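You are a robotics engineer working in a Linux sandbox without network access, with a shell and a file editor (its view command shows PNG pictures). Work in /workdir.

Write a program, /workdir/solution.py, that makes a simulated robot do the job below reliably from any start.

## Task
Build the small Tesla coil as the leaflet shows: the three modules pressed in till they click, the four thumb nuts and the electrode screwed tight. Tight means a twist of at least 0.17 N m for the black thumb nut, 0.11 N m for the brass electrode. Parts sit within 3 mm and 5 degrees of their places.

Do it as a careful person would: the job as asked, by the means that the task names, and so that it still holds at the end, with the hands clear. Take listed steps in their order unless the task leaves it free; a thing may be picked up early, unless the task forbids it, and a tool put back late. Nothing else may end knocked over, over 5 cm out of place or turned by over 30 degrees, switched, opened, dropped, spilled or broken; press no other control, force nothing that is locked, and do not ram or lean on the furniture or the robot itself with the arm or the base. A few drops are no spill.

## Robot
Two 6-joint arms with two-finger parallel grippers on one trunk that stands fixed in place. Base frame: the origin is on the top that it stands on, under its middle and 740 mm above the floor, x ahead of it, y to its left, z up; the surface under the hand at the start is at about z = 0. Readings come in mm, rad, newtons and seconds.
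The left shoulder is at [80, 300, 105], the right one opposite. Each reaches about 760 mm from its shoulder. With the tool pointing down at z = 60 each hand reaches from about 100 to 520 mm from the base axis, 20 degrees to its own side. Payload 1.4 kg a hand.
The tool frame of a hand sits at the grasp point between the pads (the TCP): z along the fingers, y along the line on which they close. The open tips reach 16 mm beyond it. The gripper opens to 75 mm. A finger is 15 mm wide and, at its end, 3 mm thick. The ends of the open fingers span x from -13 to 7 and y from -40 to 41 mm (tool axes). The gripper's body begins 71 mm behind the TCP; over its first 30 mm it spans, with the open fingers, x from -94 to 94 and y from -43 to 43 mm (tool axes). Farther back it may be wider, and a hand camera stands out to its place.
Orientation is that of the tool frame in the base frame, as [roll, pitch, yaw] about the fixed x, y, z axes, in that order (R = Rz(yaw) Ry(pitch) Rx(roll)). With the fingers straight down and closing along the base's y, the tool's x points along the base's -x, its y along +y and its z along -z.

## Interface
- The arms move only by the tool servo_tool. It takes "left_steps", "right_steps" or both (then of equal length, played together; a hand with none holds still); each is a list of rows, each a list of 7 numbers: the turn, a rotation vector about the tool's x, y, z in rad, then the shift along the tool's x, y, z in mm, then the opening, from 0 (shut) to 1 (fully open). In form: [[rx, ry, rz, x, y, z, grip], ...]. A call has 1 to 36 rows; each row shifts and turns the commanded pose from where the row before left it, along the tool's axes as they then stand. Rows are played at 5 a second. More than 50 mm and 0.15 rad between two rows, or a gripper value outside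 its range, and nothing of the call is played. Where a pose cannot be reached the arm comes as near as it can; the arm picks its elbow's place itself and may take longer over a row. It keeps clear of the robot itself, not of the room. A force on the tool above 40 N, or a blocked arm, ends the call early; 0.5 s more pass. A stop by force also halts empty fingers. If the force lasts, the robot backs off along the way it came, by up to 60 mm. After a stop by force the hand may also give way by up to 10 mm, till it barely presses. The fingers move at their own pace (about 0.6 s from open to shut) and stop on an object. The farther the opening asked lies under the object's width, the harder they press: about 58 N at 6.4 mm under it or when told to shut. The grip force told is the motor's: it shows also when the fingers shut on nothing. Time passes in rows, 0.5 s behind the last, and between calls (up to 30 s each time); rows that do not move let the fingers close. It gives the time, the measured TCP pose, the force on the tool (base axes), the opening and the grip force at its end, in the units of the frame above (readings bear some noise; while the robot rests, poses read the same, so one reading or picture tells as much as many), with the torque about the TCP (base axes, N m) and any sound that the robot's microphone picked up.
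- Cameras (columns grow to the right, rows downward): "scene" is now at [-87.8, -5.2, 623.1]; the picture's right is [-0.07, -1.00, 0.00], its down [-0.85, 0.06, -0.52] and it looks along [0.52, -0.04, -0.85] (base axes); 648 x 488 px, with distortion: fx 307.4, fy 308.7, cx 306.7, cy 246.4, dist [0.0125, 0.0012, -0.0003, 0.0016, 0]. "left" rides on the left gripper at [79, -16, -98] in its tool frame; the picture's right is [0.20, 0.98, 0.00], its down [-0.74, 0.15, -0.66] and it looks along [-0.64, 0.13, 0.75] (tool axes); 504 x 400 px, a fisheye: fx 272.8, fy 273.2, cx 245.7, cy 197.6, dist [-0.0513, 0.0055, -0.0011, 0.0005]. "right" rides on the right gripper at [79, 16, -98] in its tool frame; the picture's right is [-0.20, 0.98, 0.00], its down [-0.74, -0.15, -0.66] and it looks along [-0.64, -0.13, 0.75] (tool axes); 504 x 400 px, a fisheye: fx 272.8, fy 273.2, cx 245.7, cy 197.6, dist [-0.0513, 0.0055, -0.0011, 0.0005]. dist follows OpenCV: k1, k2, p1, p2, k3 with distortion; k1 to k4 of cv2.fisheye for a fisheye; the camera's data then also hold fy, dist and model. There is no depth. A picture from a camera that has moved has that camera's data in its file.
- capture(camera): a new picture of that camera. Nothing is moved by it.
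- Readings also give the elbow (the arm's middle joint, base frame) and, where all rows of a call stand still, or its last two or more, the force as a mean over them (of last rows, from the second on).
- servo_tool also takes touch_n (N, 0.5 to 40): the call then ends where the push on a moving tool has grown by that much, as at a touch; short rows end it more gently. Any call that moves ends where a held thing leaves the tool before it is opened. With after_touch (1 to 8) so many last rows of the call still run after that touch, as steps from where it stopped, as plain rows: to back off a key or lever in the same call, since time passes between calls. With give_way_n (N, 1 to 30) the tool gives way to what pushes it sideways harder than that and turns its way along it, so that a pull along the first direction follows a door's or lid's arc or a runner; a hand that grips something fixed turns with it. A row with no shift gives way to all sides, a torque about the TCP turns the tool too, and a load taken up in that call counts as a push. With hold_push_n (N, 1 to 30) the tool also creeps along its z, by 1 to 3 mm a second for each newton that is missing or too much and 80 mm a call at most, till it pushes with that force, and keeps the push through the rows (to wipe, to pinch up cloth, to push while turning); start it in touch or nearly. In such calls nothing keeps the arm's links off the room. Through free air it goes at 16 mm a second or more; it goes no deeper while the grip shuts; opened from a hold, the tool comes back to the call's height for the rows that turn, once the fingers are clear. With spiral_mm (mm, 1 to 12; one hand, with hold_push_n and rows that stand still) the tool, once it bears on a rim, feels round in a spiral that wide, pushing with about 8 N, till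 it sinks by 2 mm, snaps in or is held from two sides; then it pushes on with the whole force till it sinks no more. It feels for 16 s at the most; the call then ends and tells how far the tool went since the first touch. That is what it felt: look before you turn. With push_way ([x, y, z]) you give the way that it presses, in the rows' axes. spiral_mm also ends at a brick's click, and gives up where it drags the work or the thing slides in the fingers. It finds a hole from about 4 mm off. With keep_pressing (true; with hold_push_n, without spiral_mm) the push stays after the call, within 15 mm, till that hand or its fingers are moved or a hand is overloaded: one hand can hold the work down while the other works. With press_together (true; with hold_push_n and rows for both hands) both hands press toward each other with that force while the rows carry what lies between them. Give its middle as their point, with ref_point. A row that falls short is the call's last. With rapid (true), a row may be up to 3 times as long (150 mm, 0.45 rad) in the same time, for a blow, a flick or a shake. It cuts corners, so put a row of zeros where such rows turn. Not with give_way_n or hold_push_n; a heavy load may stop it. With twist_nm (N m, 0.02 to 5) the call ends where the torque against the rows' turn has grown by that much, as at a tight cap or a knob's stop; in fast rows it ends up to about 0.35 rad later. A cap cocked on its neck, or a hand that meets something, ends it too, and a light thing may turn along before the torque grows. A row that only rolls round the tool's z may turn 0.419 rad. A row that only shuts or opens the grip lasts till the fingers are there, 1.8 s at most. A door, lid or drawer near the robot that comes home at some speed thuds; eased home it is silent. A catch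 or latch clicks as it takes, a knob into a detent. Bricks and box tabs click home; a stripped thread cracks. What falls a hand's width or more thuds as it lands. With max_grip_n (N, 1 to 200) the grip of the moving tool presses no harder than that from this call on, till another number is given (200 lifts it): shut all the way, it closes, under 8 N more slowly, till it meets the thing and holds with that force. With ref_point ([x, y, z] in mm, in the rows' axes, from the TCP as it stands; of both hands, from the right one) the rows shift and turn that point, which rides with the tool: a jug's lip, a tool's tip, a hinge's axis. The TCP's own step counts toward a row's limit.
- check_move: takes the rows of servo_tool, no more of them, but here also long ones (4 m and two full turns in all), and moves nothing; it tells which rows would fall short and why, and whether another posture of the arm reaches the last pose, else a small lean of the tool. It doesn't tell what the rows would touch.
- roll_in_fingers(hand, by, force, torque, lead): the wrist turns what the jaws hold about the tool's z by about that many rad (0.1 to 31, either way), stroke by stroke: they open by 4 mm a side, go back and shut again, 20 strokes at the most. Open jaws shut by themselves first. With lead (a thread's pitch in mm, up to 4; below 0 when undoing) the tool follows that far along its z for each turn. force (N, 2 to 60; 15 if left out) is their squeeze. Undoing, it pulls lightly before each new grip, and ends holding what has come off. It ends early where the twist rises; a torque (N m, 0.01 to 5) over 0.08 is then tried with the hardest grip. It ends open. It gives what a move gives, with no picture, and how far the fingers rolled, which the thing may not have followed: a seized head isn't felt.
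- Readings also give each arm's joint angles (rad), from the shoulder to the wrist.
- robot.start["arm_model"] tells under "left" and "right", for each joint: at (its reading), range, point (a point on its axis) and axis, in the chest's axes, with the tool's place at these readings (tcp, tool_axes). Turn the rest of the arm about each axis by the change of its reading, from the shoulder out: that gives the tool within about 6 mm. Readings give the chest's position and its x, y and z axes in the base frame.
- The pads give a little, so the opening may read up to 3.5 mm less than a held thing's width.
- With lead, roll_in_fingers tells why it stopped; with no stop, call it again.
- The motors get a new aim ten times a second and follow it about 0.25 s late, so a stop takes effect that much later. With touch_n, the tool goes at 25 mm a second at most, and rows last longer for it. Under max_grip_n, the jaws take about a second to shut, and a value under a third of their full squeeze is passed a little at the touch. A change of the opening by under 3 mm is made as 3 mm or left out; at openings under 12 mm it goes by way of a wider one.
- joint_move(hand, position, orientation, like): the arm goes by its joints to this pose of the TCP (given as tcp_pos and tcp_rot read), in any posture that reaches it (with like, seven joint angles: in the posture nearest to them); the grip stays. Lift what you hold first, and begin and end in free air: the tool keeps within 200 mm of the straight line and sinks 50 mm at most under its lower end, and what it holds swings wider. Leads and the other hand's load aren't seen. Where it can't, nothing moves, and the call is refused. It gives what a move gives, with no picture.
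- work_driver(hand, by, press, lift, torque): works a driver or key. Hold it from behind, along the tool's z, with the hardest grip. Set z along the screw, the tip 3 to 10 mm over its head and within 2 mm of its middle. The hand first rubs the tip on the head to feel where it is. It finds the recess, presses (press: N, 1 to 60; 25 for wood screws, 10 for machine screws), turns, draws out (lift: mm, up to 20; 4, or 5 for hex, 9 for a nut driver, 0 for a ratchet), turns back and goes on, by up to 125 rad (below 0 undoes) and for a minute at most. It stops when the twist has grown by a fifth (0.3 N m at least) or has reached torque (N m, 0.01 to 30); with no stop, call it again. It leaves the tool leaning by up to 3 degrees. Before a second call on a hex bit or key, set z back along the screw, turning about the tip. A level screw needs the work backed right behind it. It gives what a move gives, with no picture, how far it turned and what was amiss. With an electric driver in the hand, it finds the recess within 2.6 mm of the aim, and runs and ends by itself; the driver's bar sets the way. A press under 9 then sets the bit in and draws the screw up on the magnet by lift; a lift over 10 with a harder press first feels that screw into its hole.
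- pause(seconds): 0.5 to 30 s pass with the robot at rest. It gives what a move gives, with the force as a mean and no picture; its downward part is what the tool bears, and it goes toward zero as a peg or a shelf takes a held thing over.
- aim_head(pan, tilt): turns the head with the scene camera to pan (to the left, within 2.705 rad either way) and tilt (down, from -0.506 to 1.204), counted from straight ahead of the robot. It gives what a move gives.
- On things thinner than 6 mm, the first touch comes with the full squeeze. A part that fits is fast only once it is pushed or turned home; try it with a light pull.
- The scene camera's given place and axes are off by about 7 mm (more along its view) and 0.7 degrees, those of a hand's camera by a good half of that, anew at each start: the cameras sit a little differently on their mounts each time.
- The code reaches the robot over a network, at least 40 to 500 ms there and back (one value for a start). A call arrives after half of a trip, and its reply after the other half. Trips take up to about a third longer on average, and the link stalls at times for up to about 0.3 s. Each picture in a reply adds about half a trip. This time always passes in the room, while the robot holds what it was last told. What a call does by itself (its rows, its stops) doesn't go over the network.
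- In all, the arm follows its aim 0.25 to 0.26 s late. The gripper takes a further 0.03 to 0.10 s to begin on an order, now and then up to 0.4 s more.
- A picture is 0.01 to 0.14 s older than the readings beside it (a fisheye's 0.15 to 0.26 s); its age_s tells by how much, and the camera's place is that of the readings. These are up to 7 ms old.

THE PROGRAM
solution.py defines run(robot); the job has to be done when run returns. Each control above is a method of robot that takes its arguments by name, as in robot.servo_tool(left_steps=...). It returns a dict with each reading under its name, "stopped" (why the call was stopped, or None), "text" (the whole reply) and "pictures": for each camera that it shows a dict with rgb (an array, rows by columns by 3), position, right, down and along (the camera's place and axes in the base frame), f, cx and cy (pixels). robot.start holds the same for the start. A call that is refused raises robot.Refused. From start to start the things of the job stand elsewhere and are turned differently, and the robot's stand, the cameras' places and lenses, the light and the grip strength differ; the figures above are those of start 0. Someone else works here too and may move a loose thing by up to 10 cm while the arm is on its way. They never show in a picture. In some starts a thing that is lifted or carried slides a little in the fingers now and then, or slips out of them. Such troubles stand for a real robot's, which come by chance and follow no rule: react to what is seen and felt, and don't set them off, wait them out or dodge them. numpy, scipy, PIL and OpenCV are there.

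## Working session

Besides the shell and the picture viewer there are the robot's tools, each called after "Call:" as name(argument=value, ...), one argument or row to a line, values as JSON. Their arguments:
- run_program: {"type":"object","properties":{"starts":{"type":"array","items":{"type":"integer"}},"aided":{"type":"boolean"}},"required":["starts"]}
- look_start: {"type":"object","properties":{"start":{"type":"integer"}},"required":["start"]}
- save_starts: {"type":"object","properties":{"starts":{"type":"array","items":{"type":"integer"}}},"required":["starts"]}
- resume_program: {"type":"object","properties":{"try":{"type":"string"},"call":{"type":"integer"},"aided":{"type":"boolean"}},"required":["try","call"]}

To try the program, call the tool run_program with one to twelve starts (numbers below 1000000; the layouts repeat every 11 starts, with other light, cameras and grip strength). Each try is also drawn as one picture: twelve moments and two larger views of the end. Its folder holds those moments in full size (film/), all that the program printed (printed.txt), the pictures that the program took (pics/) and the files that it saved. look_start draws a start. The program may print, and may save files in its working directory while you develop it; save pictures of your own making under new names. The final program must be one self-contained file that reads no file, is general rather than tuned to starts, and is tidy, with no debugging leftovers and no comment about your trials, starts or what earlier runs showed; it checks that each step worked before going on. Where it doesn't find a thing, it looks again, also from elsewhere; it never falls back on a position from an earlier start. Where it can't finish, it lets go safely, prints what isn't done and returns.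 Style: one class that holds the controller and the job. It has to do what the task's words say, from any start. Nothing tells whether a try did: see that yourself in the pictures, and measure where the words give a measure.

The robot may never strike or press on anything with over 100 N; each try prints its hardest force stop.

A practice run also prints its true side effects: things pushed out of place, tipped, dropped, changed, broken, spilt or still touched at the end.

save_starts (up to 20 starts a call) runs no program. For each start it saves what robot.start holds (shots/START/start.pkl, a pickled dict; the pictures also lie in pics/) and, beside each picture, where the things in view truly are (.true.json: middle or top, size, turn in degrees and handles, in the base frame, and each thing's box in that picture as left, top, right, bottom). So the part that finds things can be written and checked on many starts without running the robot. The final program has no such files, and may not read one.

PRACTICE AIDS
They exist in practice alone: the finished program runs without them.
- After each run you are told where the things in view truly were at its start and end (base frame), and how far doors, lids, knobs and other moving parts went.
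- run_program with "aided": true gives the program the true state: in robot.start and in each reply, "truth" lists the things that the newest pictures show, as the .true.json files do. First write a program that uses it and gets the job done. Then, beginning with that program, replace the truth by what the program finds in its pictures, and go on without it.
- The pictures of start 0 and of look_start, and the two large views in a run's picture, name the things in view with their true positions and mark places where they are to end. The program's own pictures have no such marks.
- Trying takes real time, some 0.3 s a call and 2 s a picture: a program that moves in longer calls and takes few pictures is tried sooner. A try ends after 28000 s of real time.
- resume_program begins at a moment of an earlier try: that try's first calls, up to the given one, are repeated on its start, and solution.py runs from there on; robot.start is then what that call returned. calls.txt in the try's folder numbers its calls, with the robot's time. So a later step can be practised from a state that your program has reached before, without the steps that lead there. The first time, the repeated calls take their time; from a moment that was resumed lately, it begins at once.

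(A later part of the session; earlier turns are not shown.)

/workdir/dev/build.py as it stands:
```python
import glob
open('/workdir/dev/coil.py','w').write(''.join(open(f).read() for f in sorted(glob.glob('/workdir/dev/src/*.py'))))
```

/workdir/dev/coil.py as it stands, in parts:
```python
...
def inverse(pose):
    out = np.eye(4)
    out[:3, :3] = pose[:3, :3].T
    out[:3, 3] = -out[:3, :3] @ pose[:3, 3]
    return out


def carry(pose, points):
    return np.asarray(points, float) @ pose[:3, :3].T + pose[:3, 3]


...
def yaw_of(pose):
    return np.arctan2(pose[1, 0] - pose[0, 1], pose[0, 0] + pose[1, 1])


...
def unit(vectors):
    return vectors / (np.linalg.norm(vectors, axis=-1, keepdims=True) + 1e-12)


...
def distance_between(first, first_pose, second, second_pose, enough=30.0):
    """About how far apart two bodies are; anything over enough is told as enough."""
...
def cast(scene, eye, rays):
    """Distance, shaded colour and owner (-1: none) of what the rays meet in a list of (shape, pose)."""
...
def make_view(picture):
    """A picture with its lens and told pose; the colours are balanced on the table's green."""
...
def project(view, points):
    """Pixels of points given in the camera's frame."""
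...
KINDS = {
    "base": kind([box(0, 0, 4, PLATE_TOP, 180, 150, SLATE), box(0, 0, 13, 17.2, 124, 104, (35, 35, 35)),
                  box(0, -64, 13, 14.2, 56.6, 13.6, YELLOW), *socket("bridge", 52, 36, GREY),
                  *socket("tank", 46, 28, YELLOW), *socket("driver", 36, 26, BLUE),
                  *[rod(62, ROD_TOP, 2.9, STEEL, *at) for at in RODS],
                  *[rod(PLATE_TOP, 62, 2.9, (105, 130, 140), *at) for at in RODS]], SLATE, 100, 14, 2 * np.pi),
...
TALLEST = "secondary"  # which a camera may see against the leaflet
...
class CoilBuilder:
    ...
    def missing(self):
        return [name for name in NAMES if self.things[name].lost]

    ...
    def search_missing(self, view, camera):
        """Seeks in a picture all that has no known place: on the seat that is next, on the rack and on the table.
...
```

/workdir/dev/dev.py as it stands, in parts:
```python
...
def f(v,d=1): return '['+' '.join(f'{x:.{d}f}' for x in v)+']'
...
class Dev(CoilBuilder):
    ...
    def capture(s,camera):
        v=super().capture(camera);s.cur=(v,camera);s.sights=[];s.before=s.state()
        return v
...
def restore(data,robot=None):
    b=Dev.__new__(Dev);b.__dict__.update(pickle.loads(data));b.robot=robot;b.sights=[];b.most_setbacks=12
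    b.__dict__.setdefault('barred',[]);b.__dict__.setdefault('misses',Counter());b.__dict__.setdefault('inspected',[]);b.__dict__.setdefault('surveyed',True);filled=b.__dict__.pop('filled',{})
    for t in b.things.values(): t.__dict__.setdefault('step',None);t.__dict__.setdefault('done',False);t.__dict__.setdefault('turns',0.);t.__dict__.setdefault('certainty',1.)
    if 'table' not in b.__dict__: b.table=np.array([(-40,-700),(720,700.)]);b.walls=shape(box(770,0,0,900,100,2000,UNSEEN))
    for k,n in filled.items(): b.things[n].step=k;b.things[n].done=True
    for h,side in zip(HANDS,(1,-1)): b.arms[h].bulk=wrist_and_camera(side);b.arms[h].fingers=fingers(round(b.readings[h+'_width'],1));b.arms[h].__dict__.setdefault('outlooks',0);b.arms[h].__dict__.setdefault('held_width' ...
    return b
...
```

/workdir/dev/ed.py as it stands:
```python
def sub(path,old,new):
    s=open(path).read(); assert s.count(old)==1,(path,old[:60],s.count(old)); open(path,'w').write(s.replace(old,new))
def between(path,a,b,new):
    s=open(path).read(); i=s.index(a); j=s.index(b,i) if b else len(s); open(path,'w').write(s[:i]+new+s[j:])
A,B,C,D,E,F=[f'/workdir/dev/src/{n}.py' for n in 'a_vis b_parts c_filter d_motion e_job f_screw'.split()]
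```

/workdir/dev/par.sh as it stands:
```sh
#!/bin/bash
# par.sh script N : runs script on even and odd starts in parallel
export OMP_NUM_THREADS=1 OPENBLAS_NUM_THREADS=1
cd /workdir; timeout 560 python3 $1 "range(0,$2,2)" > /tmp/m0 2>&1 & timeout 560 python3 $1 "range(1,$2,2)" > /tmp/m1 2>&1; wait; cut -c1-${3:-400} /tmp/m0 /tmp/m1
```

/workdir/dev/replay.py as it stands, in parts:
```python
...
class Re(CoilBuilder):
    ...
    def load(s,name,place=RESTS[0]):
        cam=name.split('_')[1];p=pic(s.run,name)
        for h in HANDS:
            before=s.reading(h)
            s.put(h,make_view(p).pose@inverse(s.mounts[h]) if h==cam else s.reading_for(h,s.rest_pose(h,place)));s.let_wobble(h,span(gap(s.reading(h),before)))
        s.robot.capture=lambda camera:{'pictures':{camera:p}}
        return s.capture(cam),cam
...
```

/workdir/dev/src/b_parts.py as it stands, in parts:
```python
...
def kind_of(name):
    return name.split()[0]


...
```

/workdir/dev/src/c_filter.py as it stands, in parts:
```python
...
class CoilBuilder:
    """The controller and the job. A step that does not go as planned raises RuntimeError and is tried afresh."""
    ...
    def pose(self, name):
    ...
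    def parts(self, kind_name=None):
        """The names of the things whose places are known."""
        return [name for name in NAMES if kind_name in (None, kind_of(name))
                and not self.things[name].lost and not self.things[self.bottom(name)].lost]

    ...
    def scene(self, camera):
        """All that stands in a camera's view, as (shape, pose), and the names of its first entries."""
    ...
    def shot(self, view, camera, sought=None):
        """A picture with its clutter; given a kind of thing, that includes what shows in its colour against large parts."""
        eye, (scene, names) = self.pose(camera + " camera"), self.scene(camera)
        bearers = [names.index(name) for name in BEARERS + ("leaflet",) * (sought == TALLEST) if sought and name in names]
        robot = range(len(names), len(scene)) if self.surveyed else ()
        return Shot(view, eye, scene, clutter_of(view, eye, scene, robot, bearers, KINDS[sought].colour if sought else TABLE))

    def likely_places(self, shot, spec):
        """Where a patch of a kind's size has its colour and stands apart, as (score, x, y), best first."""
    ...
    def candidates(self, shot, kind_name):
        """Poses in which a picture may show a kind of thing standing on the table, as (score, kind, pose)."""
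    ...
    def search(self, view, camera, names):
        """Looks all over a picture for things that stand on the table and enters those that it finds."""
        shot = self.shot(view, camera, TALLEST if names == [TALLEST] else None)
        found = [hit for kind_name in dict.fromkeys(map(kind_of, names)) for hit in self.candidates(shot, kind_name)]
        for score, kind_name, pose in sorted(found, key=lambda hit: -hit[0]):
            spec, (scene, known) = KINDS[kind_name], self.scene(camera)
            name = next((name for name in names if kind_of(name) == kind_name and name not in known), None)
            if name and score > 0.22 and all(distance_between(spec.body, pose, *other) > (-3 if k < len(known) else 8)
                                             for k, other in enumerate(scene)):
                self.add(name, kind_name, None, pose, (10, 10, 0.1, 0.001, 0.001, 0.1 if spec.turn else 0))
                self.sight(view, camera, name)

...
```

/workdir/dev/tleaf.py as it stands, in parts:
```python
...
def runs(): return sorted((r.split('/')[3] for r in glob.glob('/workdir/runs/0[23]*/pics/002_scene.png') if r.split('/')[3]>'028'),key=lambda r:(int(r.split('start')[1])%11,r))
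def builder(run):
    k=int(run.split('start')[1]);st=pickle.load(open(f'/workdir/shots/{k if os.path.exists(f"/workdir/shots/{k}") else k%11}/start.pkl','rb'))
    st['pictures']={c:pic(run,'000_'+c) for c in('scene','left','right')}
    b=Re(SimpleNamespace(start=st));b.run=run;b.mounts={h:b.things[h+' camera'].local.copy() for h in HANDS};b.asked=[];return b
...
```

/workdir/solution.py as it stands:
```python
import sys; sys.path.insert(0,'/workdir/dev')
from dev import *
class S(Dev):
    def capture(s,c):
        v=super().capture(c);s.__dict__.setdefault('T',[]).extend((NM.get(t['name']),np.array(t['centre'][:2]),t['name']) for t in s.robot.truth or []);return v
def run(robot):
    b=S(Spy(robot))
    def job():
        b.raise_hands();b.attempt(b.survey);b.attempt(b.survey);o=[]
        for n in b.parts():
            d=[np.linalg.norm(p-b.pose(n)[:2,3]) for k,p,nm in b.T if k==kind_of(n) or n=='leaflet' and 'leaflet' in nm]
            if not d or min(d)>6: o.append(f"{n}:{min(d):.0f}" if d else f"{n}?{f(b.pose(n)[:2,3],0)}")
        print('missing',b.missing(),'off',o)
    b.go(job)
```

Call:
run_program(
  starts=[106,117,108,119,103,105,107,102],
  aided=true,
)

```text
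start 106: the program ran to its end; ended at 45 s after 11 calls; force stops 0; side effects: none; picture: runs/040_start106/film.png
truly, at the start (base frame, mm): coil base middle [267.0, 125.0, 41.0], turned -100.0 degrees; white insulator middle [232.0, 368.0, 34.0], turned -91.0 degrees; white insulator middle [282.0, 367.0, 34.0], turned -91.0 degrees; white insulator middle [332.0, 366.0, 34.0], turned -91.0 degrees; brown deck plate middle [201.0, -96.0, 16.0], turned -83.0 degrees; red primary coil middle [395.0, -256.0, 17.0], turned -91.0 degrees; slim secondary coil middle [461.0, 73.0, 72.0], turned -93.0 degrees; brass collar middle [290.0, -224.0, 6.0], turned -111.0 degrees; small toroid middle [431.0, -71.0, 14.0], turned -119.0 degrees; finned bridge module middle [145.0, 245.0, 17.0], turned -93.0 degrees; yellow tank capacitor middle [222.0, 304.0, 17.0], turned -108.0 degrees; blue driver module middle [405.0, 142.0, 13.0], turned -93.0 degrees; black thumb nut middle [401.0, 417.0, 7.0], turned 150.0 degrees; black thumb nut middle [340.0, 439.0, 7.0], turned 159.0 degrees; black thumb nut middle [258.0, 438.0, 7.0], turned -151.0 degrees; black thumb nut middle [177.0, 429.0, 7.0], turned -153.0 degrees
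truly, at the end (base frame, mm): coil base middle [267.0, 125.0, 41.0], turned -100.0 degrees; white insulator middle [182.0, 370.0, 34.0], turned -91.0 degrees; white insulator middle [232.0, 368.0, 34.0], turned -91.0 degrees; white insulator middle [282.0, 367.0, 34.0], turned -91.0 degrees; white insulator middle [332.0, 366.0, 34.0], turned -91.0 degrees; brown deck plate middle [201.0, -96.0, 16.0], turned -83.0 degrees; red primary coil middle [395.0, -256.0, 17.0], turned -91.0 degrees; slim secondary coil middle [461.0, 73.0, 72.0], turned -93.0 degrees; brass collar middle [290.0, -224.0, 6.0], turned -111.0 degrees; small toroid middle [431.0, -71.0, 14.0], turned -119.0 degrees; finned bridge module middle [145.0, 245.0, 17.0], turned -93.0 degrees; yellow tank capacitor middle [222.0, 304.0, 17.0], turned -108.0 degrees; blue driver module middle [405.0, 142.0, 13.0], turned -93.0 degrees; black thumb nut middle [401.0, 417.0, 7.0], turned 150.0 degrees; black thumb nut middle [340.0, 439.0, 7.0], turned 159.0 degrees; black thumb nut middle [258.0, 438.0, 7.0], turned -151.0 degrees
missing [] off ['leaflet?[550 339]', 'rack?[259 369]', 'electrode?[348 -187]', 'nut 1:80']
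calls 11 sim 44s real 1.5min

start 117: the program ran to its end; ended at 44 s after 11 calls; force stops 0; side effects: none; picture: runs/040_start117/film.png
truly, at the start (base frame, mm): coil base middle [267.0, 125.0, 41.0], turned -100.0 degrees; white insulator middle [232.0, 368.0, 34.0], turned -91.0 degrees; white insulator middle [282.0, 367.0, 34.0], turned -91.0 degrees; white insulator middle [332.0, 366.0, 34.0], turned -91.0 degrees; brown deck plate middle [201.0, -96.0, 16.0], turned -83.0 degrees; red primary coil middle [395.0, -256.0, 17.0], turned -91.0 degrees; slim secondary coil middle [461.0, 73.0, 72.0], turned -93.0 degrees; brass collar middle [290.0, -224.0, 6.0], turned -111.0 degrees; small toroid middle [431.0, -71.0, 14.0], turned -119.0 degrees; finned bridge module middle [145.0, 245.0, 17.0], turned -93.0 degrees; yellow tank capacitor middle [222.0, 304.0, 17.0], turned -108.0 degrees; blue driver module middle [405.0, 142.0, 13.0], turned -93.0 degrees; black thumb nut middle [401.0, 417.0, 7.0], turned 150.0 degrees; black thumb nut middle [340.0, 439.0, 7.0], turned 159.0 degrees; black thumb nut middle [258.0, 438.0, 7.0], turned -151.0 degrees; brass electrode middle [353.0, -185.0, 22.0], turned 157.0 degrees
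truly, at the end (base frame, mm): coil base middle [267.0, 125.0, 41.0], turned -100.0 degrees; white insulator middle [182.0, 370.0, 34.0], turned -91.0 degrees; white insulator middle [232.0, 368.0, 34.0], turned -91.0 degrees; white insulator middle [282.0, 367.0, 34.0], turned -91.0 degrees; white insulator middle [332.0, 366.0, 34.0], turned -91.0 degrees; brown deck plate middle [201.0, -96.0, 16.0], turned -83.0 degrees; red primary coil middle [395.0, -256.0, 17.0], turned -91.0 degrees; slim secondary coil middle [461.0, 73.0, 72.0], turned -93.0 degrees; brass collar middle [290.0, -224.0, 6.0], turned -111.0 degrees; small toroid middle [431.0, -71.0, 14.0], turned -119.0 degrees; finned bridge module middle [145.0, 245.0, 17.0], turned -93.0 degrees; yellow tank capacitor middle [222.0, 304.0, 17.0], turned -108.0 degrees; blue driver module middle [405.0, 142.0, 13.0], turned -93.0 degrees; black thumb nut middle [401.0, 417.0, 7.0], turned 150.0 degrees; black thumb nut middle [340.0, 439.0, 7.0], turned 159.0 degrees; black thumb nut middle [258.0, 438.0, 7.0], turned -151.0 degrees
missing [] off ['leaflet?[538 330]', 'deck:7', 'rack?[258 367]', 'toroid:9', 'primary:9', 'bridge:8', 'electrode?[345 -189]', 'collar:8', 'nut 2:80']
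calls 11 sim 44s real 1.4min

start 108: the program ran to its end; ended at 49 s after 15 calls; force stops 0; side effects: none; picture: runs/040_start108/film.png
truly, at the start (base frame, mm): coil base middle [231.0, 26.0, 41.0], turned -77.0 degrees; white insulator middle [209.0, 260.0, 34.0], turned -90.0 degrees; white insulator middle [259.0, 260.0, 34.0], turned -90.0 degrees; white insulator middle [309.0, 261.0, 34.0], turned -90.0 degrees; white insulator middle [359.0, 261.0, 34.0], turned -90.0 degrees; brown deck plate middle [244.0, -196.0, 16.0], turned -91.0 degrees; red primary coil middle [306.0, -369.0, 17.0], turned -101.0 degrees; slim secondary coil middle [407.0, -92.0, 72.0], turned -92.0 degrees; brass collar middle [129.0, -248.0, 6.0], turned -110.0 degrees; small toroid middle [463.0, -248.0, 14.0], turned -91.0 degrees; finned bridge module middle [211.0, 176.0, 17.0], turned -82.0 degrees; yellow tank capacitor middle [410.0, 122.0, 17.0], turned -79.0 degrees; blue driver module middle [307.0, 187.0, 13.0], turned -116.0 degrees; black thumb nut middle [299.0, 394.0, 7.0], turned 168.0 degrees; black thumb nut middle [315.0, 333.0, 7.0], turned 177.0 degrees; black thumb nut middle [256.0, 325.0, 7.0], turned -157.0 degrees
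truly, at the end (base frame, mm): coil base middle [231.0, 26.0, 41.0], turned -77.0 degrees; white insulator middle [209.0, 260.0, 34.0], turned -90.0 degrees; white insulator middle [259.0, 260.0, 34.0], turned -90.0 degrees; white insulator middle [309.0, 261.0, 34.0], turned -90.0 degrees; white insulator middle [359.0, 261.0, 34.0], turned -90.0 degrees; brown deck plate middle [244.0, -196.0, 16.0], turned -91.0 degrees; red primary coil middle [306.0, -369.0, 17.0], turned -101.0 degrees; slim secondary coil middle [407.0, -92.0, 72.0], turned -92.0 degrees; brass collar middle [129.0, -248.0, 6.0], turned -110.0 degrees; small toroid middle [463.0, -248.0, 14.0], turned -91.0 degrees; finned bridge module middle [211.0, 176.0, 17.0], turned -82.0 degrees; yellow tank capacitor middle [410.0, 122.0, 17.0], turned -79.0 degrees; blue driver module middle [307.0, 187.0, 13.0], turned -116.0 degrees; black thumb nut middle [299.0, 394.0, 7.0], turned 168.0 degrees; black thumb nut middle [315.0, 333.0, 7.0], turned 177.0 degrees; black thumb nut middle [256.0, 325.0, 7.0], turned -157.0 degrees
missing [] off ['leaflet?[551 75]', 'base:8', 'deck:8', 'rack?[276 265]', 'toroid:10', 'secondary:8', 'primary:6', 'tank:9', 'driver:8', 'bridge:8', 'insulator 1:9', 'insulator 2:9', 'insulator 3:9', 'insulator 4:9', 'electrode?[359 -285]', 'collar:8', 'nut 1:8', 'nut 2:8', 'nut 3:9', 'nut 4:861']
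calls 15 sim 48s real 1.6min

start 119: the program ran to its end; ended at 61 s after 18 calls; force stops 0; side effects: none; picture: runs/040_start119/film.png
truly, at the start (base frame, mm): coil base middle [231.0, 26.0, 41.0], turned -77.0 degrees; white insulator middle [209.0, 260.0, 34.0], turned -90.0 degrees; white insulator middle [259.0, 260.0, 34.0], turned -90.0 degrees; white insulator middle [309.0, 261.0, 34.0], turned -90.0 degrees; white insulator middle [359.0, 261.0, 34.0], turned -90.0 degrees; brown deck plate middle [244.0, -196.0, 16.0], turned -91.0 degrees; red primary coil middle [306.0, -369.0, 17.0], turned -101.0 degrees; slim secondary coil middle [407.0, -92.0, 72.0], turned -92.0 degrees; brass collar middle [129.0, -248.0, 6.0], turned -110.0 degrees; small toroid middle [463.0, -248.0, 14.0], turned -91.0 degrees; finned bridge module middle [211.0, 176.0, 17.0], turned -82.0 degrees; yellow tank capacitor middle [410.0, 122.0, 17.0], turned -79.0 degrees; blue driver module middle [307.0, 187.0, 13.0], turned -116.0 degrees; black thumb nut middle [299.0, 394.0, 7.0], turned 168.0 degrees; black thumb nut middle [315.0, 333.0, 7.0], turned 177.0 degrees; black thumb nut middle [256.0, 325.0, 7.0], turned -157.0 degrees
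truly, at the end (base frame, mm): coil base middle [231.0, 26.0, 41.0], turned -77.0 degrees; white insulator middle [209.0, 260.0, 34.0], turned -90.0 degrees; white insulator middle [259.0, 260.0, 34.0], turned -90.0 degrees; white insulator middle [309.0, 261.0, 34.0], turned -90.0 degrees; white insulator middle [359.0, 261.0, 34.0], turned -90.0 degrees; brown deck plate middle [244.0, -196.0, 16.0], turned -91.0 degrees; red primary coil middle [306.0, -369.0, 17.0], turned -101.0 degrees; slim secondary coil middle [407.0, -92.0, 72.0], turned -92.0 degrees; brass collar middle [129.0, -248.0, 6.0], turned -110.0 degrees; small toroid middle [463.0, -248.0, 14.0], turned -91.0 degrees; finned bridge module middle [211.0, 176.0, 17.0], turned -82.0 degrees; yellow tank capacitor middle [410.0, 122.0, 17.0], turned -79.0 degrees; blue driver module middle [307.0, 187.0, 13.0], turned -116.0 degrees; black thumb nut middle [299.0, 394.0, 7.0], turned 168.0 degrees; black thumb nut middle [315.0, 333.0, 7.0], turned 177.0 degrees; black thumb nut middle [256.0, 325.0, 7.0], turned -157.0 degrees
missing [] off ['leaflet?[552 89]', 'base:6', 'deck:9', 'rack?[278 269]', 'toroid:13', 'secondary:11', 'primary:15', 'tank:8', 'driver:10', 'bridge:7', 'insulator 1:9', 'insulator 2:10', 'insulator 3:11', 'insulator 4:13', 'electrode?[373 -279]', 'collar:8', 'nut 1:9', 'nut 2:10', 'nut 3:10', 'nut 4:718']
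calls 18 sim 60s real 1.9min

start 103: the program ran to its end; ended at 40 s after 11 calls; force stops 0; side effects: none; picture: runs/040_start103/film.png
truly, at the start (base frame, mm): coil base middle [278.0, -162.0, 41.0], turned -83.0 degrees; white insulator middle [179.0, 67.0, 34.0], turned -85.0 degrees; white insulator middle [229.0, 71.0, 34.0], turned -85.0 degrees; white insulator middle [279.0, 75.0, 34.0], turned -85.0 degrees; white insulator middle [329.0, 80.0, 34.0], turned -85.0 degrees; brown deck plate middle [222.0, -375.0, 16.0], turned -84.0 degrees; red primary coil middle [289.0, -544.0, 17.0], turned -122.0 degrees; slim secondary coil middle [408.0, -209.0, 72.0], turned -97.0 degrees; brass collar middle [213.0, -517.0, 6.0], turned -88.0 degrees; small toroid middle [474.0, -383.0, 14.0], turned -114.0 degrees; finned bridge module middle [139.0, -45.0, 17.0], turned -67.0 degrees; yellow tank capacitor middle [262.0, 6.0, 17.0], turned -85.0 degrees; blue driver module middle [401.0, -129.0, 13.0], turned -54.0 degrees; black thumb nut middle [402.0, 77.0, 7.0], turned -151.0 degrees; black thumb nut middle [251.0, 176.0, 7.0], turned -178.0 degrees; black thumb nut middle [358.0, 158.0, 7.0], turned 165.0 degrees
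truly, at the end (base frame, mm): coil base middle [278.0, -162.0, 41.0], turned -83.0 degrees; white insulator middle [179.0, 67.0, 34.0], turned -85.0 degrees; white insulator middle [229.0, 71.0, 34.0], turned -85.0 degrees; white insulator middle [279.0, 75.0, 34.0], turned -85.0 degrees; white insulator middle [329.0, 80.0, 34.0], turned -85.0 degrees; brown deck plate middle [222.0, -375.0, 16.0], turned -84.0 degrees; red primary coil middle [289.0, -544.0, 17.0], turned -122.0 degrees; slim secondary coil middle [408.0, -209.0, 72.0], turned -97.0 degrees; brass collar middle [213.0, -517.0, 6.0], turned -88.0 degrees; small toroid middle [474.0, -383.0, 14.0], turned -114.0 degrees; finned bridge module middle [139.0, -45.0, 17.0], turned -67.0 degrees; yellow tank capacitor middle [262.0, 6.0, 17.0], turned -85.0 degrees; blue driver module middle [401.0, -129.0, 13.0], turned -54.0 degrees; black thumb nut middle [402.0, 77.0, 7.0], turned -151.0 degrees; black thumb nut middle [251.0, 176.0, 7.0], turned -178.0 degrees; black thumb nut middle [358.0, 158.0, 7.0], turned 165.0 degrees
missing [] off ['leaflet?[565 -78]', 'rack?[255 74]', 'primary:8', 'electrode?[382 -506]', 'collar:8', 'nut 1:185']
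calls 11 sim 39s real 1.3min

start 105: the program ran to its end; ended at 41 s after 11 calls; force stops 0; side effects: none; picture: runs/040_start105/film.png
truly, at the start (base frame, mm): coil base middle [272.0, -192.0, 41.0], turned -91.0 degrees; white insulator middle [228.0, 75.0, 34.0], turned -100.0 degrees; white insulator middle [277.0, 67.0, 34.0], turned -100.0 degrees; white insulator middle [326.0, 58.0, 34.0], turned -100.0 degrees; white insulator middle [375.0, 49.0, 34.0], turned -100.0 degrees; brown deck plate middle [231.0, -398.0, 16.0], turned -96.0 degrees; red primary coil middle [383.0, -525.0, 17.0], turned -123.0 degrees; slim secondary coil middle [386.0, -198.0, 72.0], turned -83.0 degrees; brass collar middle [185.0, -544.0, 6.0], turned -96.0 degrees; small toroid middle [501.0, -382.0, 14.0], turned -109.0 degrees; finned bridge module middle [223.0, -57.0, 17.0], turned -109.0 degrees; yellow tank capacitor middle [288.0, -41.0, 17.0], turned -87.0 degrees; blue driver module middle [329.0, -12.0, 13.0], turned -99.0 degrees; black thumb nut middle [262.0, 196.0, 7.0], turned -176.0 degrees; black thumb nut middle [328.0, 132.0, 7.0], turned 170.0 degrees; black thumb nut middle [131.0, 84.0, 7.0], turned -159.0 degrees
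truly, at the end (base frame, mm): coil base middle [272.0, -192.0, 41.0], turned -91.0 degrees; white insulator middle [228.0, 75.0, 34.0], turned -100.0 degrees; white insulator middle [277.0, 67.0, 34.0], turned -100.0 degrees; white insulator middle [326.0, 58.0, 34.0], turned -100.0 degrees; white insulator middle [375.0, 49.0, 34.0], turned -100.0 degrees; brown deck plate middle [231.0, -398.0, 16.0], turned -96.0 degrees; red primary coil middle [383.0, -525.0, 17.0], turned -123.0 degrees; slim secondary coil middle [386.0, -198.0, 72.0], turned -83.0 degrees; brass collar middle [185.0, -544.0, 6.0], turned -96.0 degrees; small toroid middle [501.0, -382.0, 14.0], turned -109.0 degrees; finned bridge module middle [223.0, -57.0, 17.0], turned -109.0 degrees; yellow tank capacitor middle [288.0, -41.0, 17.0], turned -87.0 degrees; blue driver module middle [329.0, -12.0, 13.0], turned -99.0 degrees; black thumb nut middle [262.0, 196.0, 7.0], turned -176.0 degrees; black thumb nut middle [328.0, 132.0, 7.0], turned 170.0 degrees; black thumb nut middle [131.0, 84.0, 7.0], turned -159.0 degrees
missing [] off ['leaflet?[545 -15]', 'base:7', 'deck:8', 'rack?[307 55]', 'toroid:14', 'secondary:10', 'primary:14', 'tank:8', 'driver:10', 'bridge:6', 'insulator 1:8', 'insulator 2:9', 'insulator 3:10', 'insulator 4:11', 'electrode?[385 -452]', 'collar:10', 'nut 1:11', 'nut 2:86', 'nut 3:6', 'nut 4:10']
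calls 11 sim 41s real 1.4min

start 107: the program ran to its end; ended at 89 s after 28 calls; force stops 0; side effects: none; picture: runs/040_start107/film.png
truly, at the start (base frame, mm): coil base middle [242.0, -162.0, 41.0], turned -96.0 degrees; white insulator middle [253.0, 74.0, 34.0], turned -99.0 degrees; white insulator middle [302.0, 66.0, 34.0], turned -99.0 degrees; white insulator middle [352.0, 59.0, 34.0], turned -99.0 degrees; white insulator middle [401.0, 51.0, 34.0], turned -99.0 degrees; brown deck plate middle [202.0, -373.0, 16.0], turned -86.0 degrees; red primary coil middle [334.0, -463.0, 17.0], turned -103.0 degrees; slim secondary coil middle [400.0, -222.0, 72.0], turned -104.0 degrees; brass collar middle [125.0, -499.0, 6.0], turned -123.0 degrees; small toroid middle [482.0, -421.0, 14.0], turned -60.0 degrees; finned bridge module middle [127.0, -101.0, 17.0], turned -90.0 degrees; yellow tank capacitor middle [165.0, -17.0, 17.0], turned -87.0 degrees; blue driver module middle [273.0, -18.0, 13.0], turned -81.0 degrees; black thumb nut middle [291.0, 191.0, 7.0], turned -161.0 degrees; black thumb nut middle [321.0, 137.0, 7.0], turned 170.0 degrees; black thumb nut middle [174.0, 50.0, 7.0], turned 164.0 degrees
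truly, at the end (base frame, mm): coil base middle [242.0, -162.0, 41.0], turned -96.0 degrees; white insulator middle [253.0, 74.0, 34.0], turned -99.0 degrees; white insulator middle [302.0, 66.0, 34.0], turned -99.0 degrees; white insulator middle [352.0, 59.0, 34.0], turned -99.0 degrees; white insulator middle [401.0, 51.0, 34.0], turned -99.0 degrees; brown deck plate middle [202.0, -373.0, 16.0], turned -86.0 degrees; red primary coil middle [334.0, -463.0, 17.0], turned -103.0 degrees; slim secondary coil middle [400.0, -222.0, 72.0], turned -104.0 degrees; brass collar middle [125.0, -499.0, 6.0], turned -123.0 degrees; small toroid middle [482.0, -421.0, 14.0], turned -60.0 degrees; finned bridge module middle [127.0, -101.0, 17.0], turned -90.0 degrees; yellow tank capacitor middle [165.0, -17.0, 17.0], turned -87.0 degrees; blue driver module middle [273.0, -18.0, 13.0], turned -81.0 degrees; black thumb nut middle [291.0, 191.0, 7.0], turned -161.0 degrees; black thumb nut middle [321.0, 137.0, 7.0], turned 170.0 degrees; black thumb nut middle [174.0, 50.0, 7.0], turned 164.0 degrees
missing [] off ['leaflet?[569 -103]', 'rack?[322 65]', 'insulator 3:6', 'insulator 4:6', 'electrode?[344 -531]', 'nut 1:130', 'nut 3:6', 'nut 4:8']
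calls 28 sim 89s real 2.7min

start 102: the program ran to its end; ended at 41 s after 11 calls; force stops 0; side effects: none; picture: runs/040_start102/film.png
truly, at the start (base frame, mm): coil base middle [309.0, -176.0, 41.0], turned -86.0 degrees; white insulator middle [129.0, 58.0, 34.0], turned -95.0 degrees; white insulator middle [179.0, 54.0, 34.0], turned -95.0 degrees; white insulator middle [229.0, 49.0, 34.0], turned -95.0 degrees; white insulator middle [279.0, 45.0, 34.0], turned -95.0 degrees; brown deck plate middle [226.0, -389.0, 16.0], turned -81.0 degrees; red primary coil middle [272.0, -572.0, 17.0], turned -92.0 degrees; slim secondary coil middle [393.0, -325.0, 72.0], turned -97.0 degrees; brass collar middle [131.0, -540.0, 6.0], turned -105.0 degrees; small toroid middle [509.0, -378.0, 14.0], turned -98.0 degrees; finned bridge module middle [119.0, -97.0, 17.0], turned -67.0 degrees; yellow tank capacitor middle [187.0, -16.0, 17.0], turned -90.0 degrees; blue driver module middle [294.0, -36.0, 13.0], turned -56.0 degrees; black thumb nut middle [374.0, 160.0, 7.0], turned 147.0 degrees; black thumb nut middle [337.0, 52.0, 7.0], turned -173.0 degrees; black thumb nut middle [313.0, 137.0, 7.0], turned 148.0 degrees
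truly, at the end (base frame, mm): coil base middle [309.0, -176.0, 41.0], turned -86.0 degrees; white insulator middle [129.0, 58.0, 34.0], turned -95.0 degrees; white insulator middle [179.0, 54.0, 34.0], turned -95.0 degrees; white insulator middle [229.0, 49.0, 34.0], turned -95.0 degrees; white insulator middle [279.0, 45.0, 34.0], turned -95.0 degrees; brown deck plate middle [226.0, -389.0, 16.0], turned -81.0 degrees; red primary coil middle [272.0, -572.0, 17.0], turned -92.0 degrees; slim secondary coil middle [393.0, -325.0, 72.0], turned -97.0 degrees; brass collar middle [131.0, -540.0, 6.0], turned -105.0 degrees; small toroid middle [509.0, -378.0, 14.0], turned -98.0 degrees; finned bridge module middle [119.0, -97.0, 17.0], turned -67.0 degrees; yellow tank capacitor middle [187.0, -16.0, 17.0], turned -90.0 degrees; blue driver module middle [294.0, -36.0, 13.0], turned -56.0 degrees; black thumb nut middle [374.0, 160.0, 7.0], turned 147.0 degrees; black thumb nut middle [337.0, 52.0, 7.0], turned -173.0 degrees; black thumb nut middle [313.0, 137.0, 7.0], turned 148.0 degrees
missing [] off ['leaflet?[510 -66]', 'rack?[209 52]', 'electrode?[338 -531]', 'nut 1:109']
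calls 11 sim 41s real 1.4min
```

```bash
cd /workdir; grep -h SEARCH runs/040_start{108,119,107}/log.txt | cut -c1-200; cat > dev/tph.py <<'E'
from dev import *
import glob
ims=[]
for run in ('040_start108','040_start119','040_start107'):
    L=sorted(glob.glob(f'/workdir/runs/{run}/looks/*.pkl'));seen=set()
    for p in L:
        d=pickle.load(open(p,'rb'));b=restore(d['after'])
        new=[n for n in b.parts() if n not in seen];seen|=set(new)
        print(run,p[-8:-4],d['cam'],[(n,f(b.pose(n)[:2,3],0)) for n in new if len(new)<5 or 'nut' in n])
        if any('nut' in n for n in new):
            im=np.ascontiguousarray(d['pic']['rgb'][...,::-1]);v=make_view(d['pic'])
            for n in b.parts('nut'):
                u=project(v,carry(inverse(b.pose(d['cam']+' camera')),b.pose(n)[:3,3]));cv2.circle(im,tuple(map(int,u)),12,(0,0,255) if n in new else (255,0,0),1)
            ims.append(cv2.resize(im,(620,470)))
while len(ims)%3: ims.append(0*ims[0])
cv2.imwrite('/workdir/v/a.png',np.vstack([np.hstack(ims[i:i+3]) for i in range(0,len(ims),3)]))
E
cd dev; python3 tph.py
```

```text
#2 t4 SEARCH missing ['nut 4'] found 
#5 t24 SEARCH missing [] found [('nut 4', '[341 -531 0]')]
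#2 t4 SEARCH missing ['nut 4'] found 
#5 t24 SEARCH missing ['nut 4'] found []
#8 t32 SEARCH missing [] found [('nut 4', '[-33 -332 0]')]
#2 t4 SEARCH missing ['deck'] found 
#5 t23 SEARCH missing ['deck'] found []
#8 t31 SEARCH missing ['deck'] found []
#11 t40 SEARCH missing ['deck'] found []
#13 t44 SEARCH missing ['deck'] found []
#15 t48 SEARCH missing ['deck'] found []
#17 t55 SEARCH missing ['deck'] found []
#19 t61 SEARCH missing ['deck'] found []
#21 t66 SEARCH missing ['deck'] found []
#23 t71 SEARCH missing ['deck'] found []
#26 t84 SEARCH missing ['deck'] found []
#28 t89 SEARCH missing [] found [('deck', '[201 -370 0]')]
040_start108 0002 scene [('nut 1', '[251 319]'), ('nut 2', '[295 388]'), ('nut 3', '[310 327]')]
040_start108 0005 scene [('nut 4', '[341 -531]')]
040_start108 0008 left []
040_start108 0010 left []
040_start108 0013 right []
040_start108 0015 right []
040_start119 0002 scene [('nut 1', '[251 330]'), ('nut 2', '[309 338]'), ('nut 3', '[293 399]')]
040_start119 0005 scene []
040_start119 0008 scene [('nut 4', '[-33 -332]')]
040_start119 0011 left []
040_start119 0013 left []
040_start119 0016 right []
040_start119 0018 right []
040_start107 0002 scene [('nut 1', '[88 152]'), ('nut 2', '[164 51]'), ('nut 3', '[312 136]'), ('nut 4', '[283 192]')]
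040_start107 0005 scene []
040_start107 0008 scene []
040_start107 0011 left []
040_start107 0013 left []
040_start107 0015 left []
040_start107 0017 left []
040_start107 0019 left []
040_start107 0021 left []
040_start107 0023 left []
040_start107 0026 right []
040_start107 0028 right [('deck', '[201 -370]')]
```

View /workdir/v/a.png

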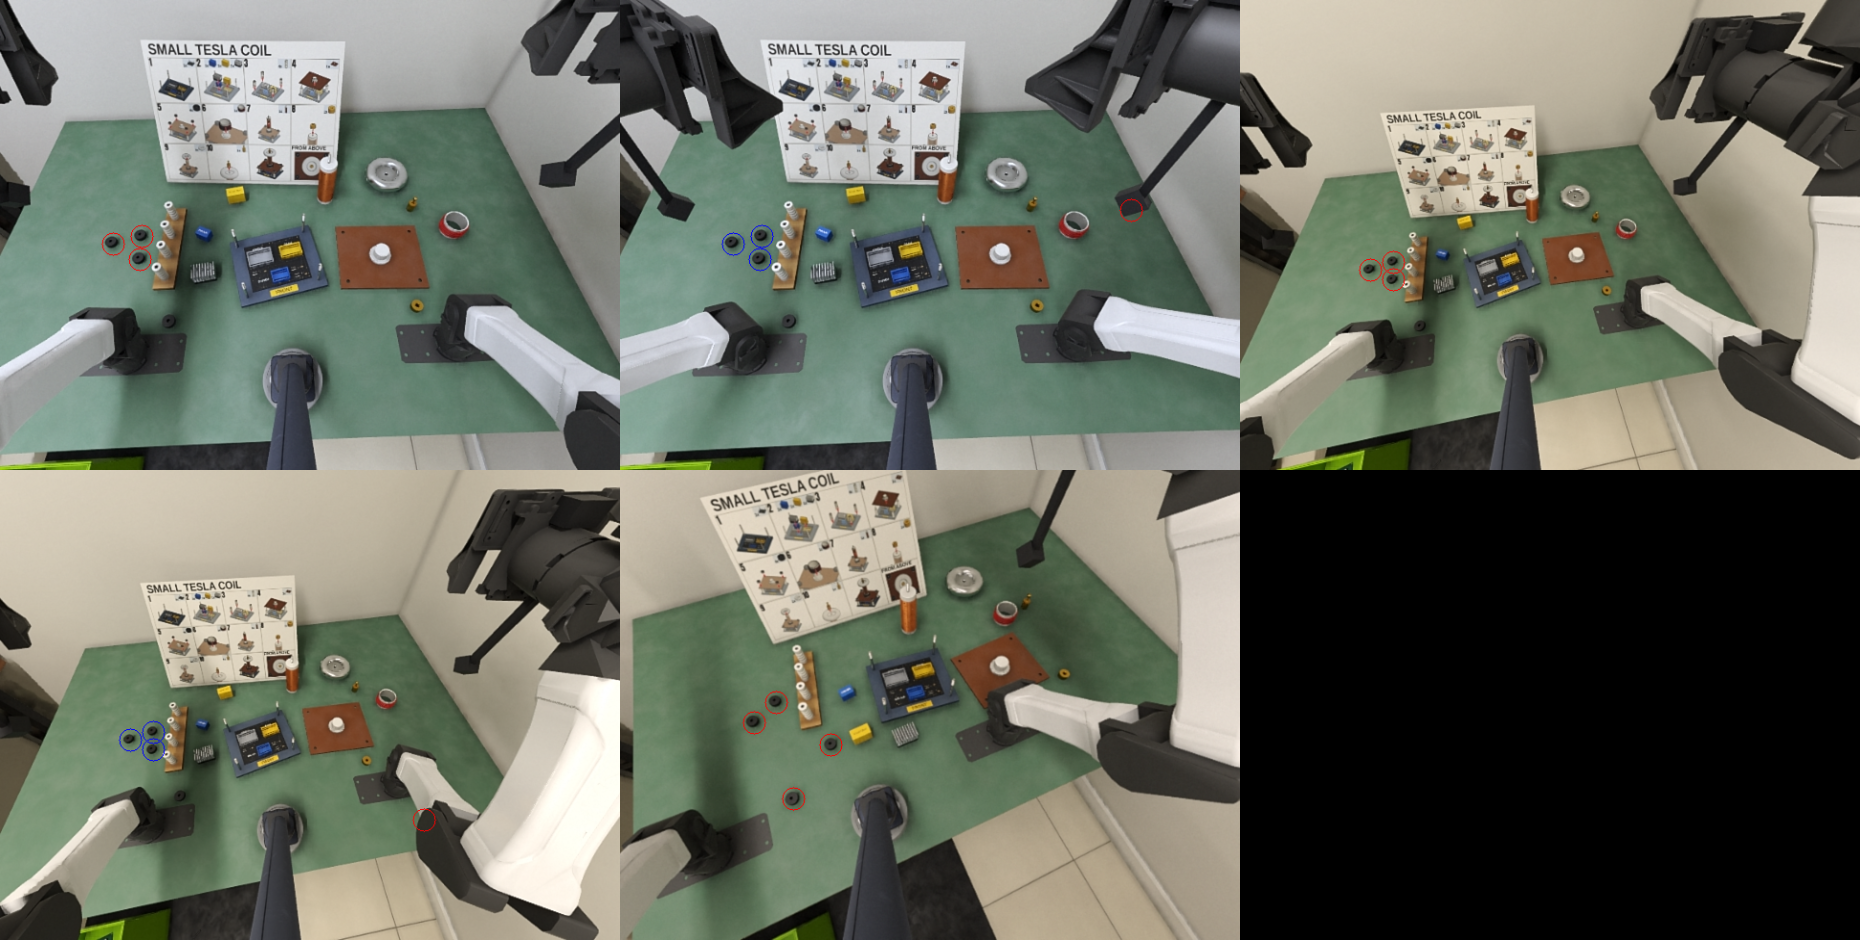

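```bash
cd /workdir/dev; cat > tph2.py <<'E'
from dev import *
def show(run,call,kind,drop=()):
    d=pickle.load(open(f'/workdir/runs/{run}/looks/{call:04d}.pkl','rb'));b=restore(d['after'],SimpleNamespace(capture=lambda camera:{'pictures':{camera:d['pic']}}))
    for n in drop: b.things[n].lost=True
    b.surveyed=False
    v=CoilBuilder.capture(b,d['cam']);shot=b.shot(v,d['cam']);print(run,call,kind,[f(p,2) for p in b.likely_places(shot,KINDS[kind])])
    sc,known=b.scene(d['cam'])
    for s,k,p in sorted(b.candidates(shot,kind),key=lambda h:-h[0])[:5]:
        D=[distance_between(KINDS[k].body,p,*o) for o in sc];i=int(np.argmin(D));print('   ',round(s,2),f(p[:2,3],0),round(np.degrees(yaw_of(p))),round(D[i],1),known[i] if i<len(known) else i-len(known))
    return shot
ims=[]
for a in (('040_start108',2,'nut'),('040_start108',5,'nut',['nut 4']),('040_start119',2,'nut'),('040_start119',8,'nut',['nut 4']),('040_start107',2,'deck'),('040_start107',5,'deck')):
    s=show(*a);ims.append((s.view.rgb[...,::-1].clip(0,255)*(0.35+0.65*s.clutter[...,4:5])).astype(np.uint8))
cv2.imwrite('/workdir/v/a.png',np.vstack([np.hstack(ims[i:i+3]) for i in range(0,len(ims),3)]))
E
python3 tph2.py
```

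```text
040_start108 2 nut ['[0.43 112.00 233.00]', '[0.17 16.00 -271.00]', '[0.16 16.00 -347.00]', '[0.14 -16.00 -51.00]', '[0.13 16.00 -315.00]']
    0.77 [111 233] -78 1.2 1
    0.14 [15 -342] -78 -2.3 6
    0.14 [15 -271] -78 -2.3 6
    0.11 [12 -315] -78 -2.3 6
040_start108 5 nut ['[0.42 112.00 233.00]', '[0.25 336.00 -527.00]', '[0.21 344.00 -543.00]', '[0.19 328.00 -511.00]', '[0.18 372.00 -571.00]']
    0.83 [111 233] -78 1.3 1
    0.32 [341 -531] -78 30.0 left fingers
    0.32 [341 -531] -78 30.0 left fingers
    0.31 [341 -531] -78 30.0 left fingers
    0.15 [360 -557] -78 30.0 left fingers
040_start119 2 nut ['[0.42 112.00 241.00]', '[0.12 112.00 257.00]']
    0.77 [112 242] -77 1.7 1
    0.77 [112 242] -77 1.6 1
040_start119 8 nut ['[0.40 112.00 241.00]', '[0.29 -40.00 -331.00]', '[0.20 -24.00 -331.00]', '[0.14 -40.00 -315.00]', '[0.11 112.00 257.00]']
    0.71 [111 242] -77 1.1 1
    0.69 [111 242] -77 1.1 1
    0.25 [-33 -332] -77 30.0 left fingers
    0.25 [-34 -332] -77 30.0 left fingers
    0.25 [-34 -333] -77 30.0 left fingers
040_start107 2 deck ['[0.30 220.00 -355.00]', '[0.16 216.00 -463.00]', '[0.08 152.00 -271.00]']
    0.88 [186 -374] -87 6.5 6
    0.87 [185 -374] -87 6.4 6
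    0.86 [185 -374] -87 6.5 6
    0.85 [186 -374] -87 6.5 6
    0.82 [186 -374] -87 6.4 6
040_start107 5 deck ['[0.30 220.00 -355.00]', '[0.16 216.00 -463.00]']
    0.86 [185 -374] -87 6.4 6
    0.86 [185 -374] -87 6.5 6
    0.84 [186 -374] -87 6.6 6
    0.83 [186 -374] -87 6.8 6
    0.75 [186 -374] -86 5.8 6
```

View /workdir/v/a.png

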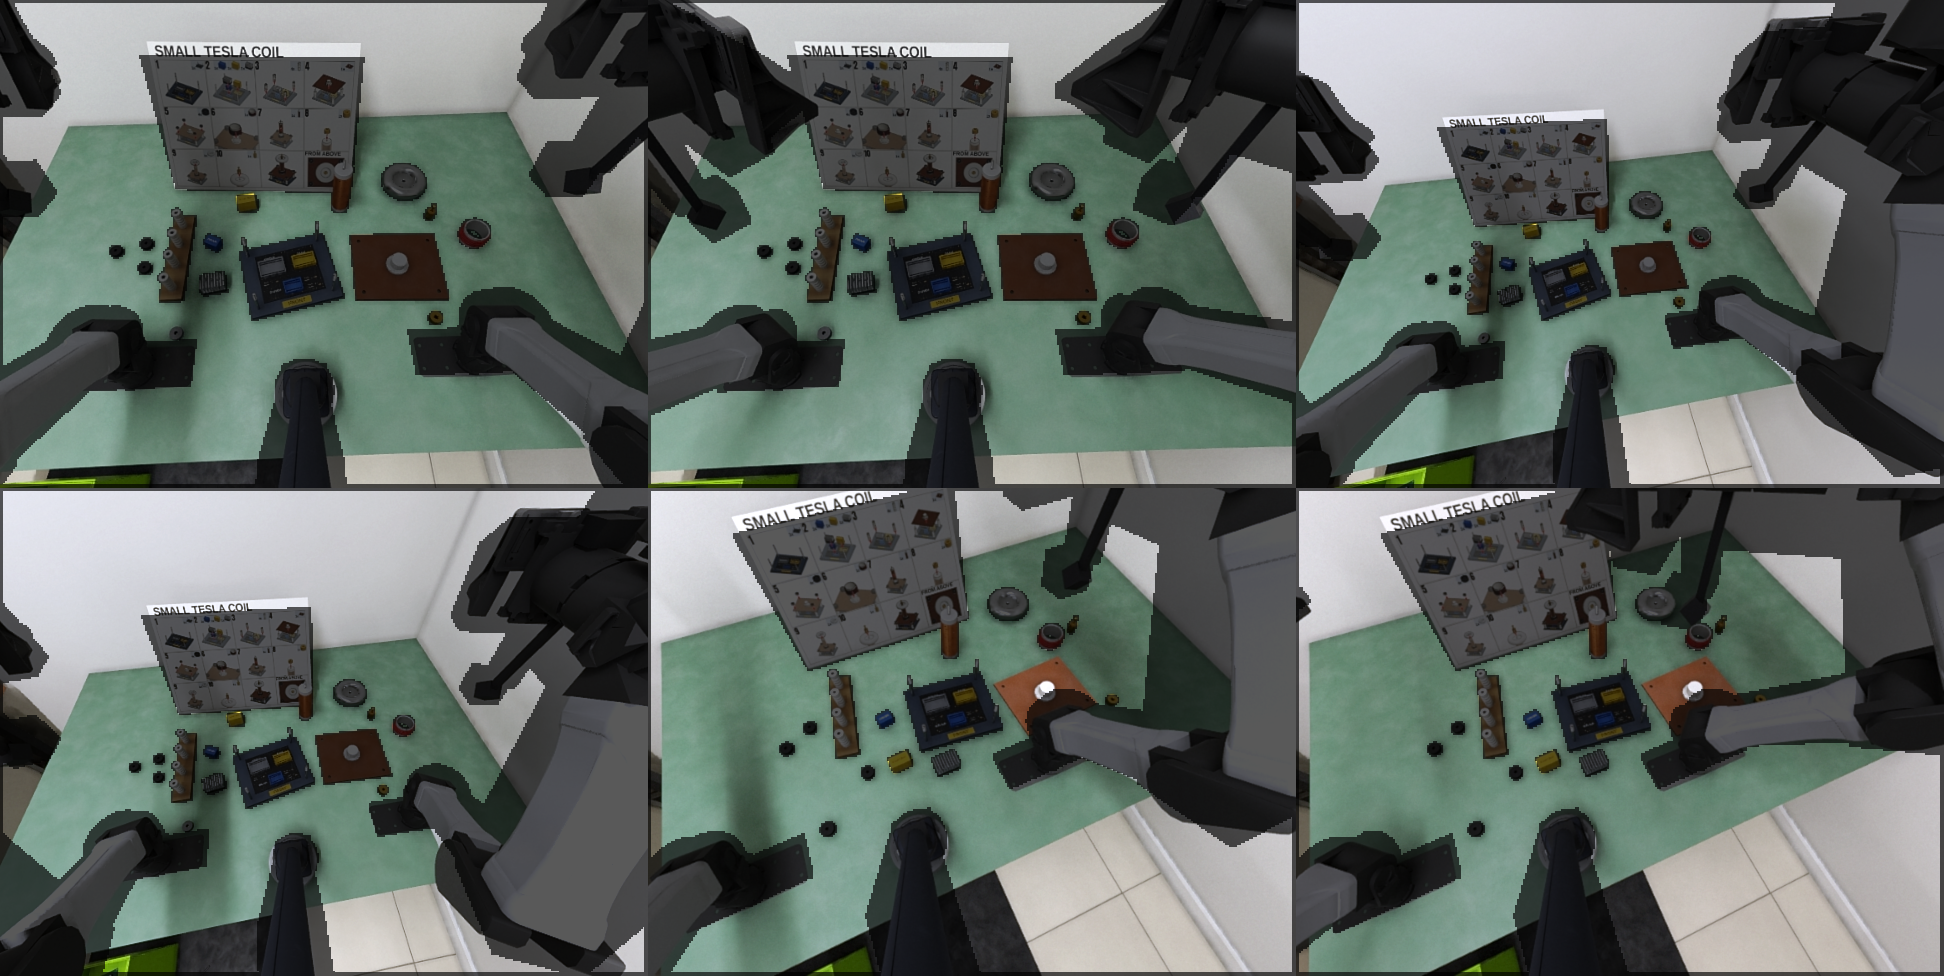

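```bash
cd /workdir; python3 - <<'E'
import sys; sys.path.insert(0,'dev')
from ed import *
sub(C,'''        """Looks all over a picture for things that stand on the table and enters those that it finds."""
        shot = self.shot(view, camera, TALLEST if names == [TALLEST] else None)
''','''        """Looks all over a picture for things that stand on the table and enters those that it finds.

        A find next to the robot's outline must be a clear one, for bits of the robot stand out from its model.
        """
        shot = self.shot(view, camera, TALLEST if names == [TALLEST] else None)
        eye, circle = shot.camera[:3, 3], np.array([(np.cos(angle), np.sin(angle), 0) for angle in np.arange(0, 6.28, np.pi / 4)])
''')
sub(C,'''            if name and score > 0.22 and all(distance_between(spec.body, pose, *other) > (-3 if k < len(known) else 8)
                                             for k, other in enumerate(scene)):
''','''            by_robot = cast(scene[len(known):], eye, unit(carry(pose, (spec.radius + 20) * circle) - eye))[2].max() >= 0
            if name and score > (0.45 if by_robot else 0.22) and all(distance_between(spec.body, pose, *other) > -3 for other in scene):
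''')
E
python3 dev/build.py; cat > dev/tph3.py <<'E'
from tleaf import *
R=[r for r in runs() if not r.startswith(('035','028'))][::2]+['040_start108','040_start119','040_start107','040_start105','037_start40','029_start9','030_start20']
R=list(dict.fromkeys(R))
for i in eval(sys.argv[1]):
    if i>=len(R): break
    run=R[i];b=builder(run);v,c=b.load('002_scene');t=time.time();b.search_missing(v,c)
    P=pickle.load(open(f'/workdir/dev/lay{int(run.split("start")[1])%11}.pkl','rb'))[1];o=[]
    for n in b.parts():
        if b.things[n].parent is None:
            d=min([np.linalg.norm(p[:2,3]-b.pose(n)[:2,3]) for m,p in P.items() if kind_of(m)==kind_of(n)],default=999)
            if d>28: o.append(f'{n}!{f(b.pose(n)[:2,3],0)}')
    ph=sorted(b.candidates(b.shot(v,c),'nut'),key=lambda h:-h[0])[:1]
    print(run,int(run.split('start')[1])%11,'missing',b.missing(),o,'phantom',[f'{s:.2f}{f(p[:2,3],0)}' for s,k,p in ph],f'{time.time()-t:.0f}s',flush=True)
E
time bash dev/par.sh dev/tph3.py 30 200 | sort -k2,2n
```

```text
030_start22 0 missing [] [] phantom [] 13s
030_start12 1 missing [] [] phantom ['0.34[106 -287]'] 15s
032_start24 2 missing ['collar'] [] phantom ['0.12[143 112]'] 13s
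031_start15 4 missing [] [] phantom ['0.33[110 -290]'] 15s
036_start37 4 missing [] [] phantom ['0.11[302 -525]'] 15s
029_start6 6 missing [] [] phantom [] 13s
037_start39 6 missing [] [] phantom ['0.08[29 56]'] 15s
040_start105 6 missing [] [] phantom [] 15s
032_start29 7 missing [] [] phantom [] 15s
037_start40 7 missing [] [] phantom ['0.08[515 115]'] 14s
029_start8 8 missing [] [] phantom [] 15s
036_start30 8 missing [] [] phantom ['0.10[26 57]'] 16s
040_start107 8 missing [] [] phantom ['0.27[16 -314]'] 14s
029_start9 9 missing [] [] phantom ['0.07[267 -360]'] 14s
030_start20 9 missing [] [] phantom ['0.16[105 -278]'] 13s
040_start108 9 missing [] [] phantom ['0.14[15 -341]'] 15s
040_start119 9 missing [] [] phantom [] 14s
036_start32 10 missing ['collar'] [] phantom ['0.36[109 -286]'] 13s
real	2m11.747s
user	4m16.845s
sys	0m0.729s
```

```bash
cd /workdir; cp dev/coil.py solution.py; cp solution.py dev/final_v3.py; awk 'length>140' solution.py | wc -l; diff dev/final_v2.py solution.py | grep -c '^[<>]'
```

```text
0
43
```

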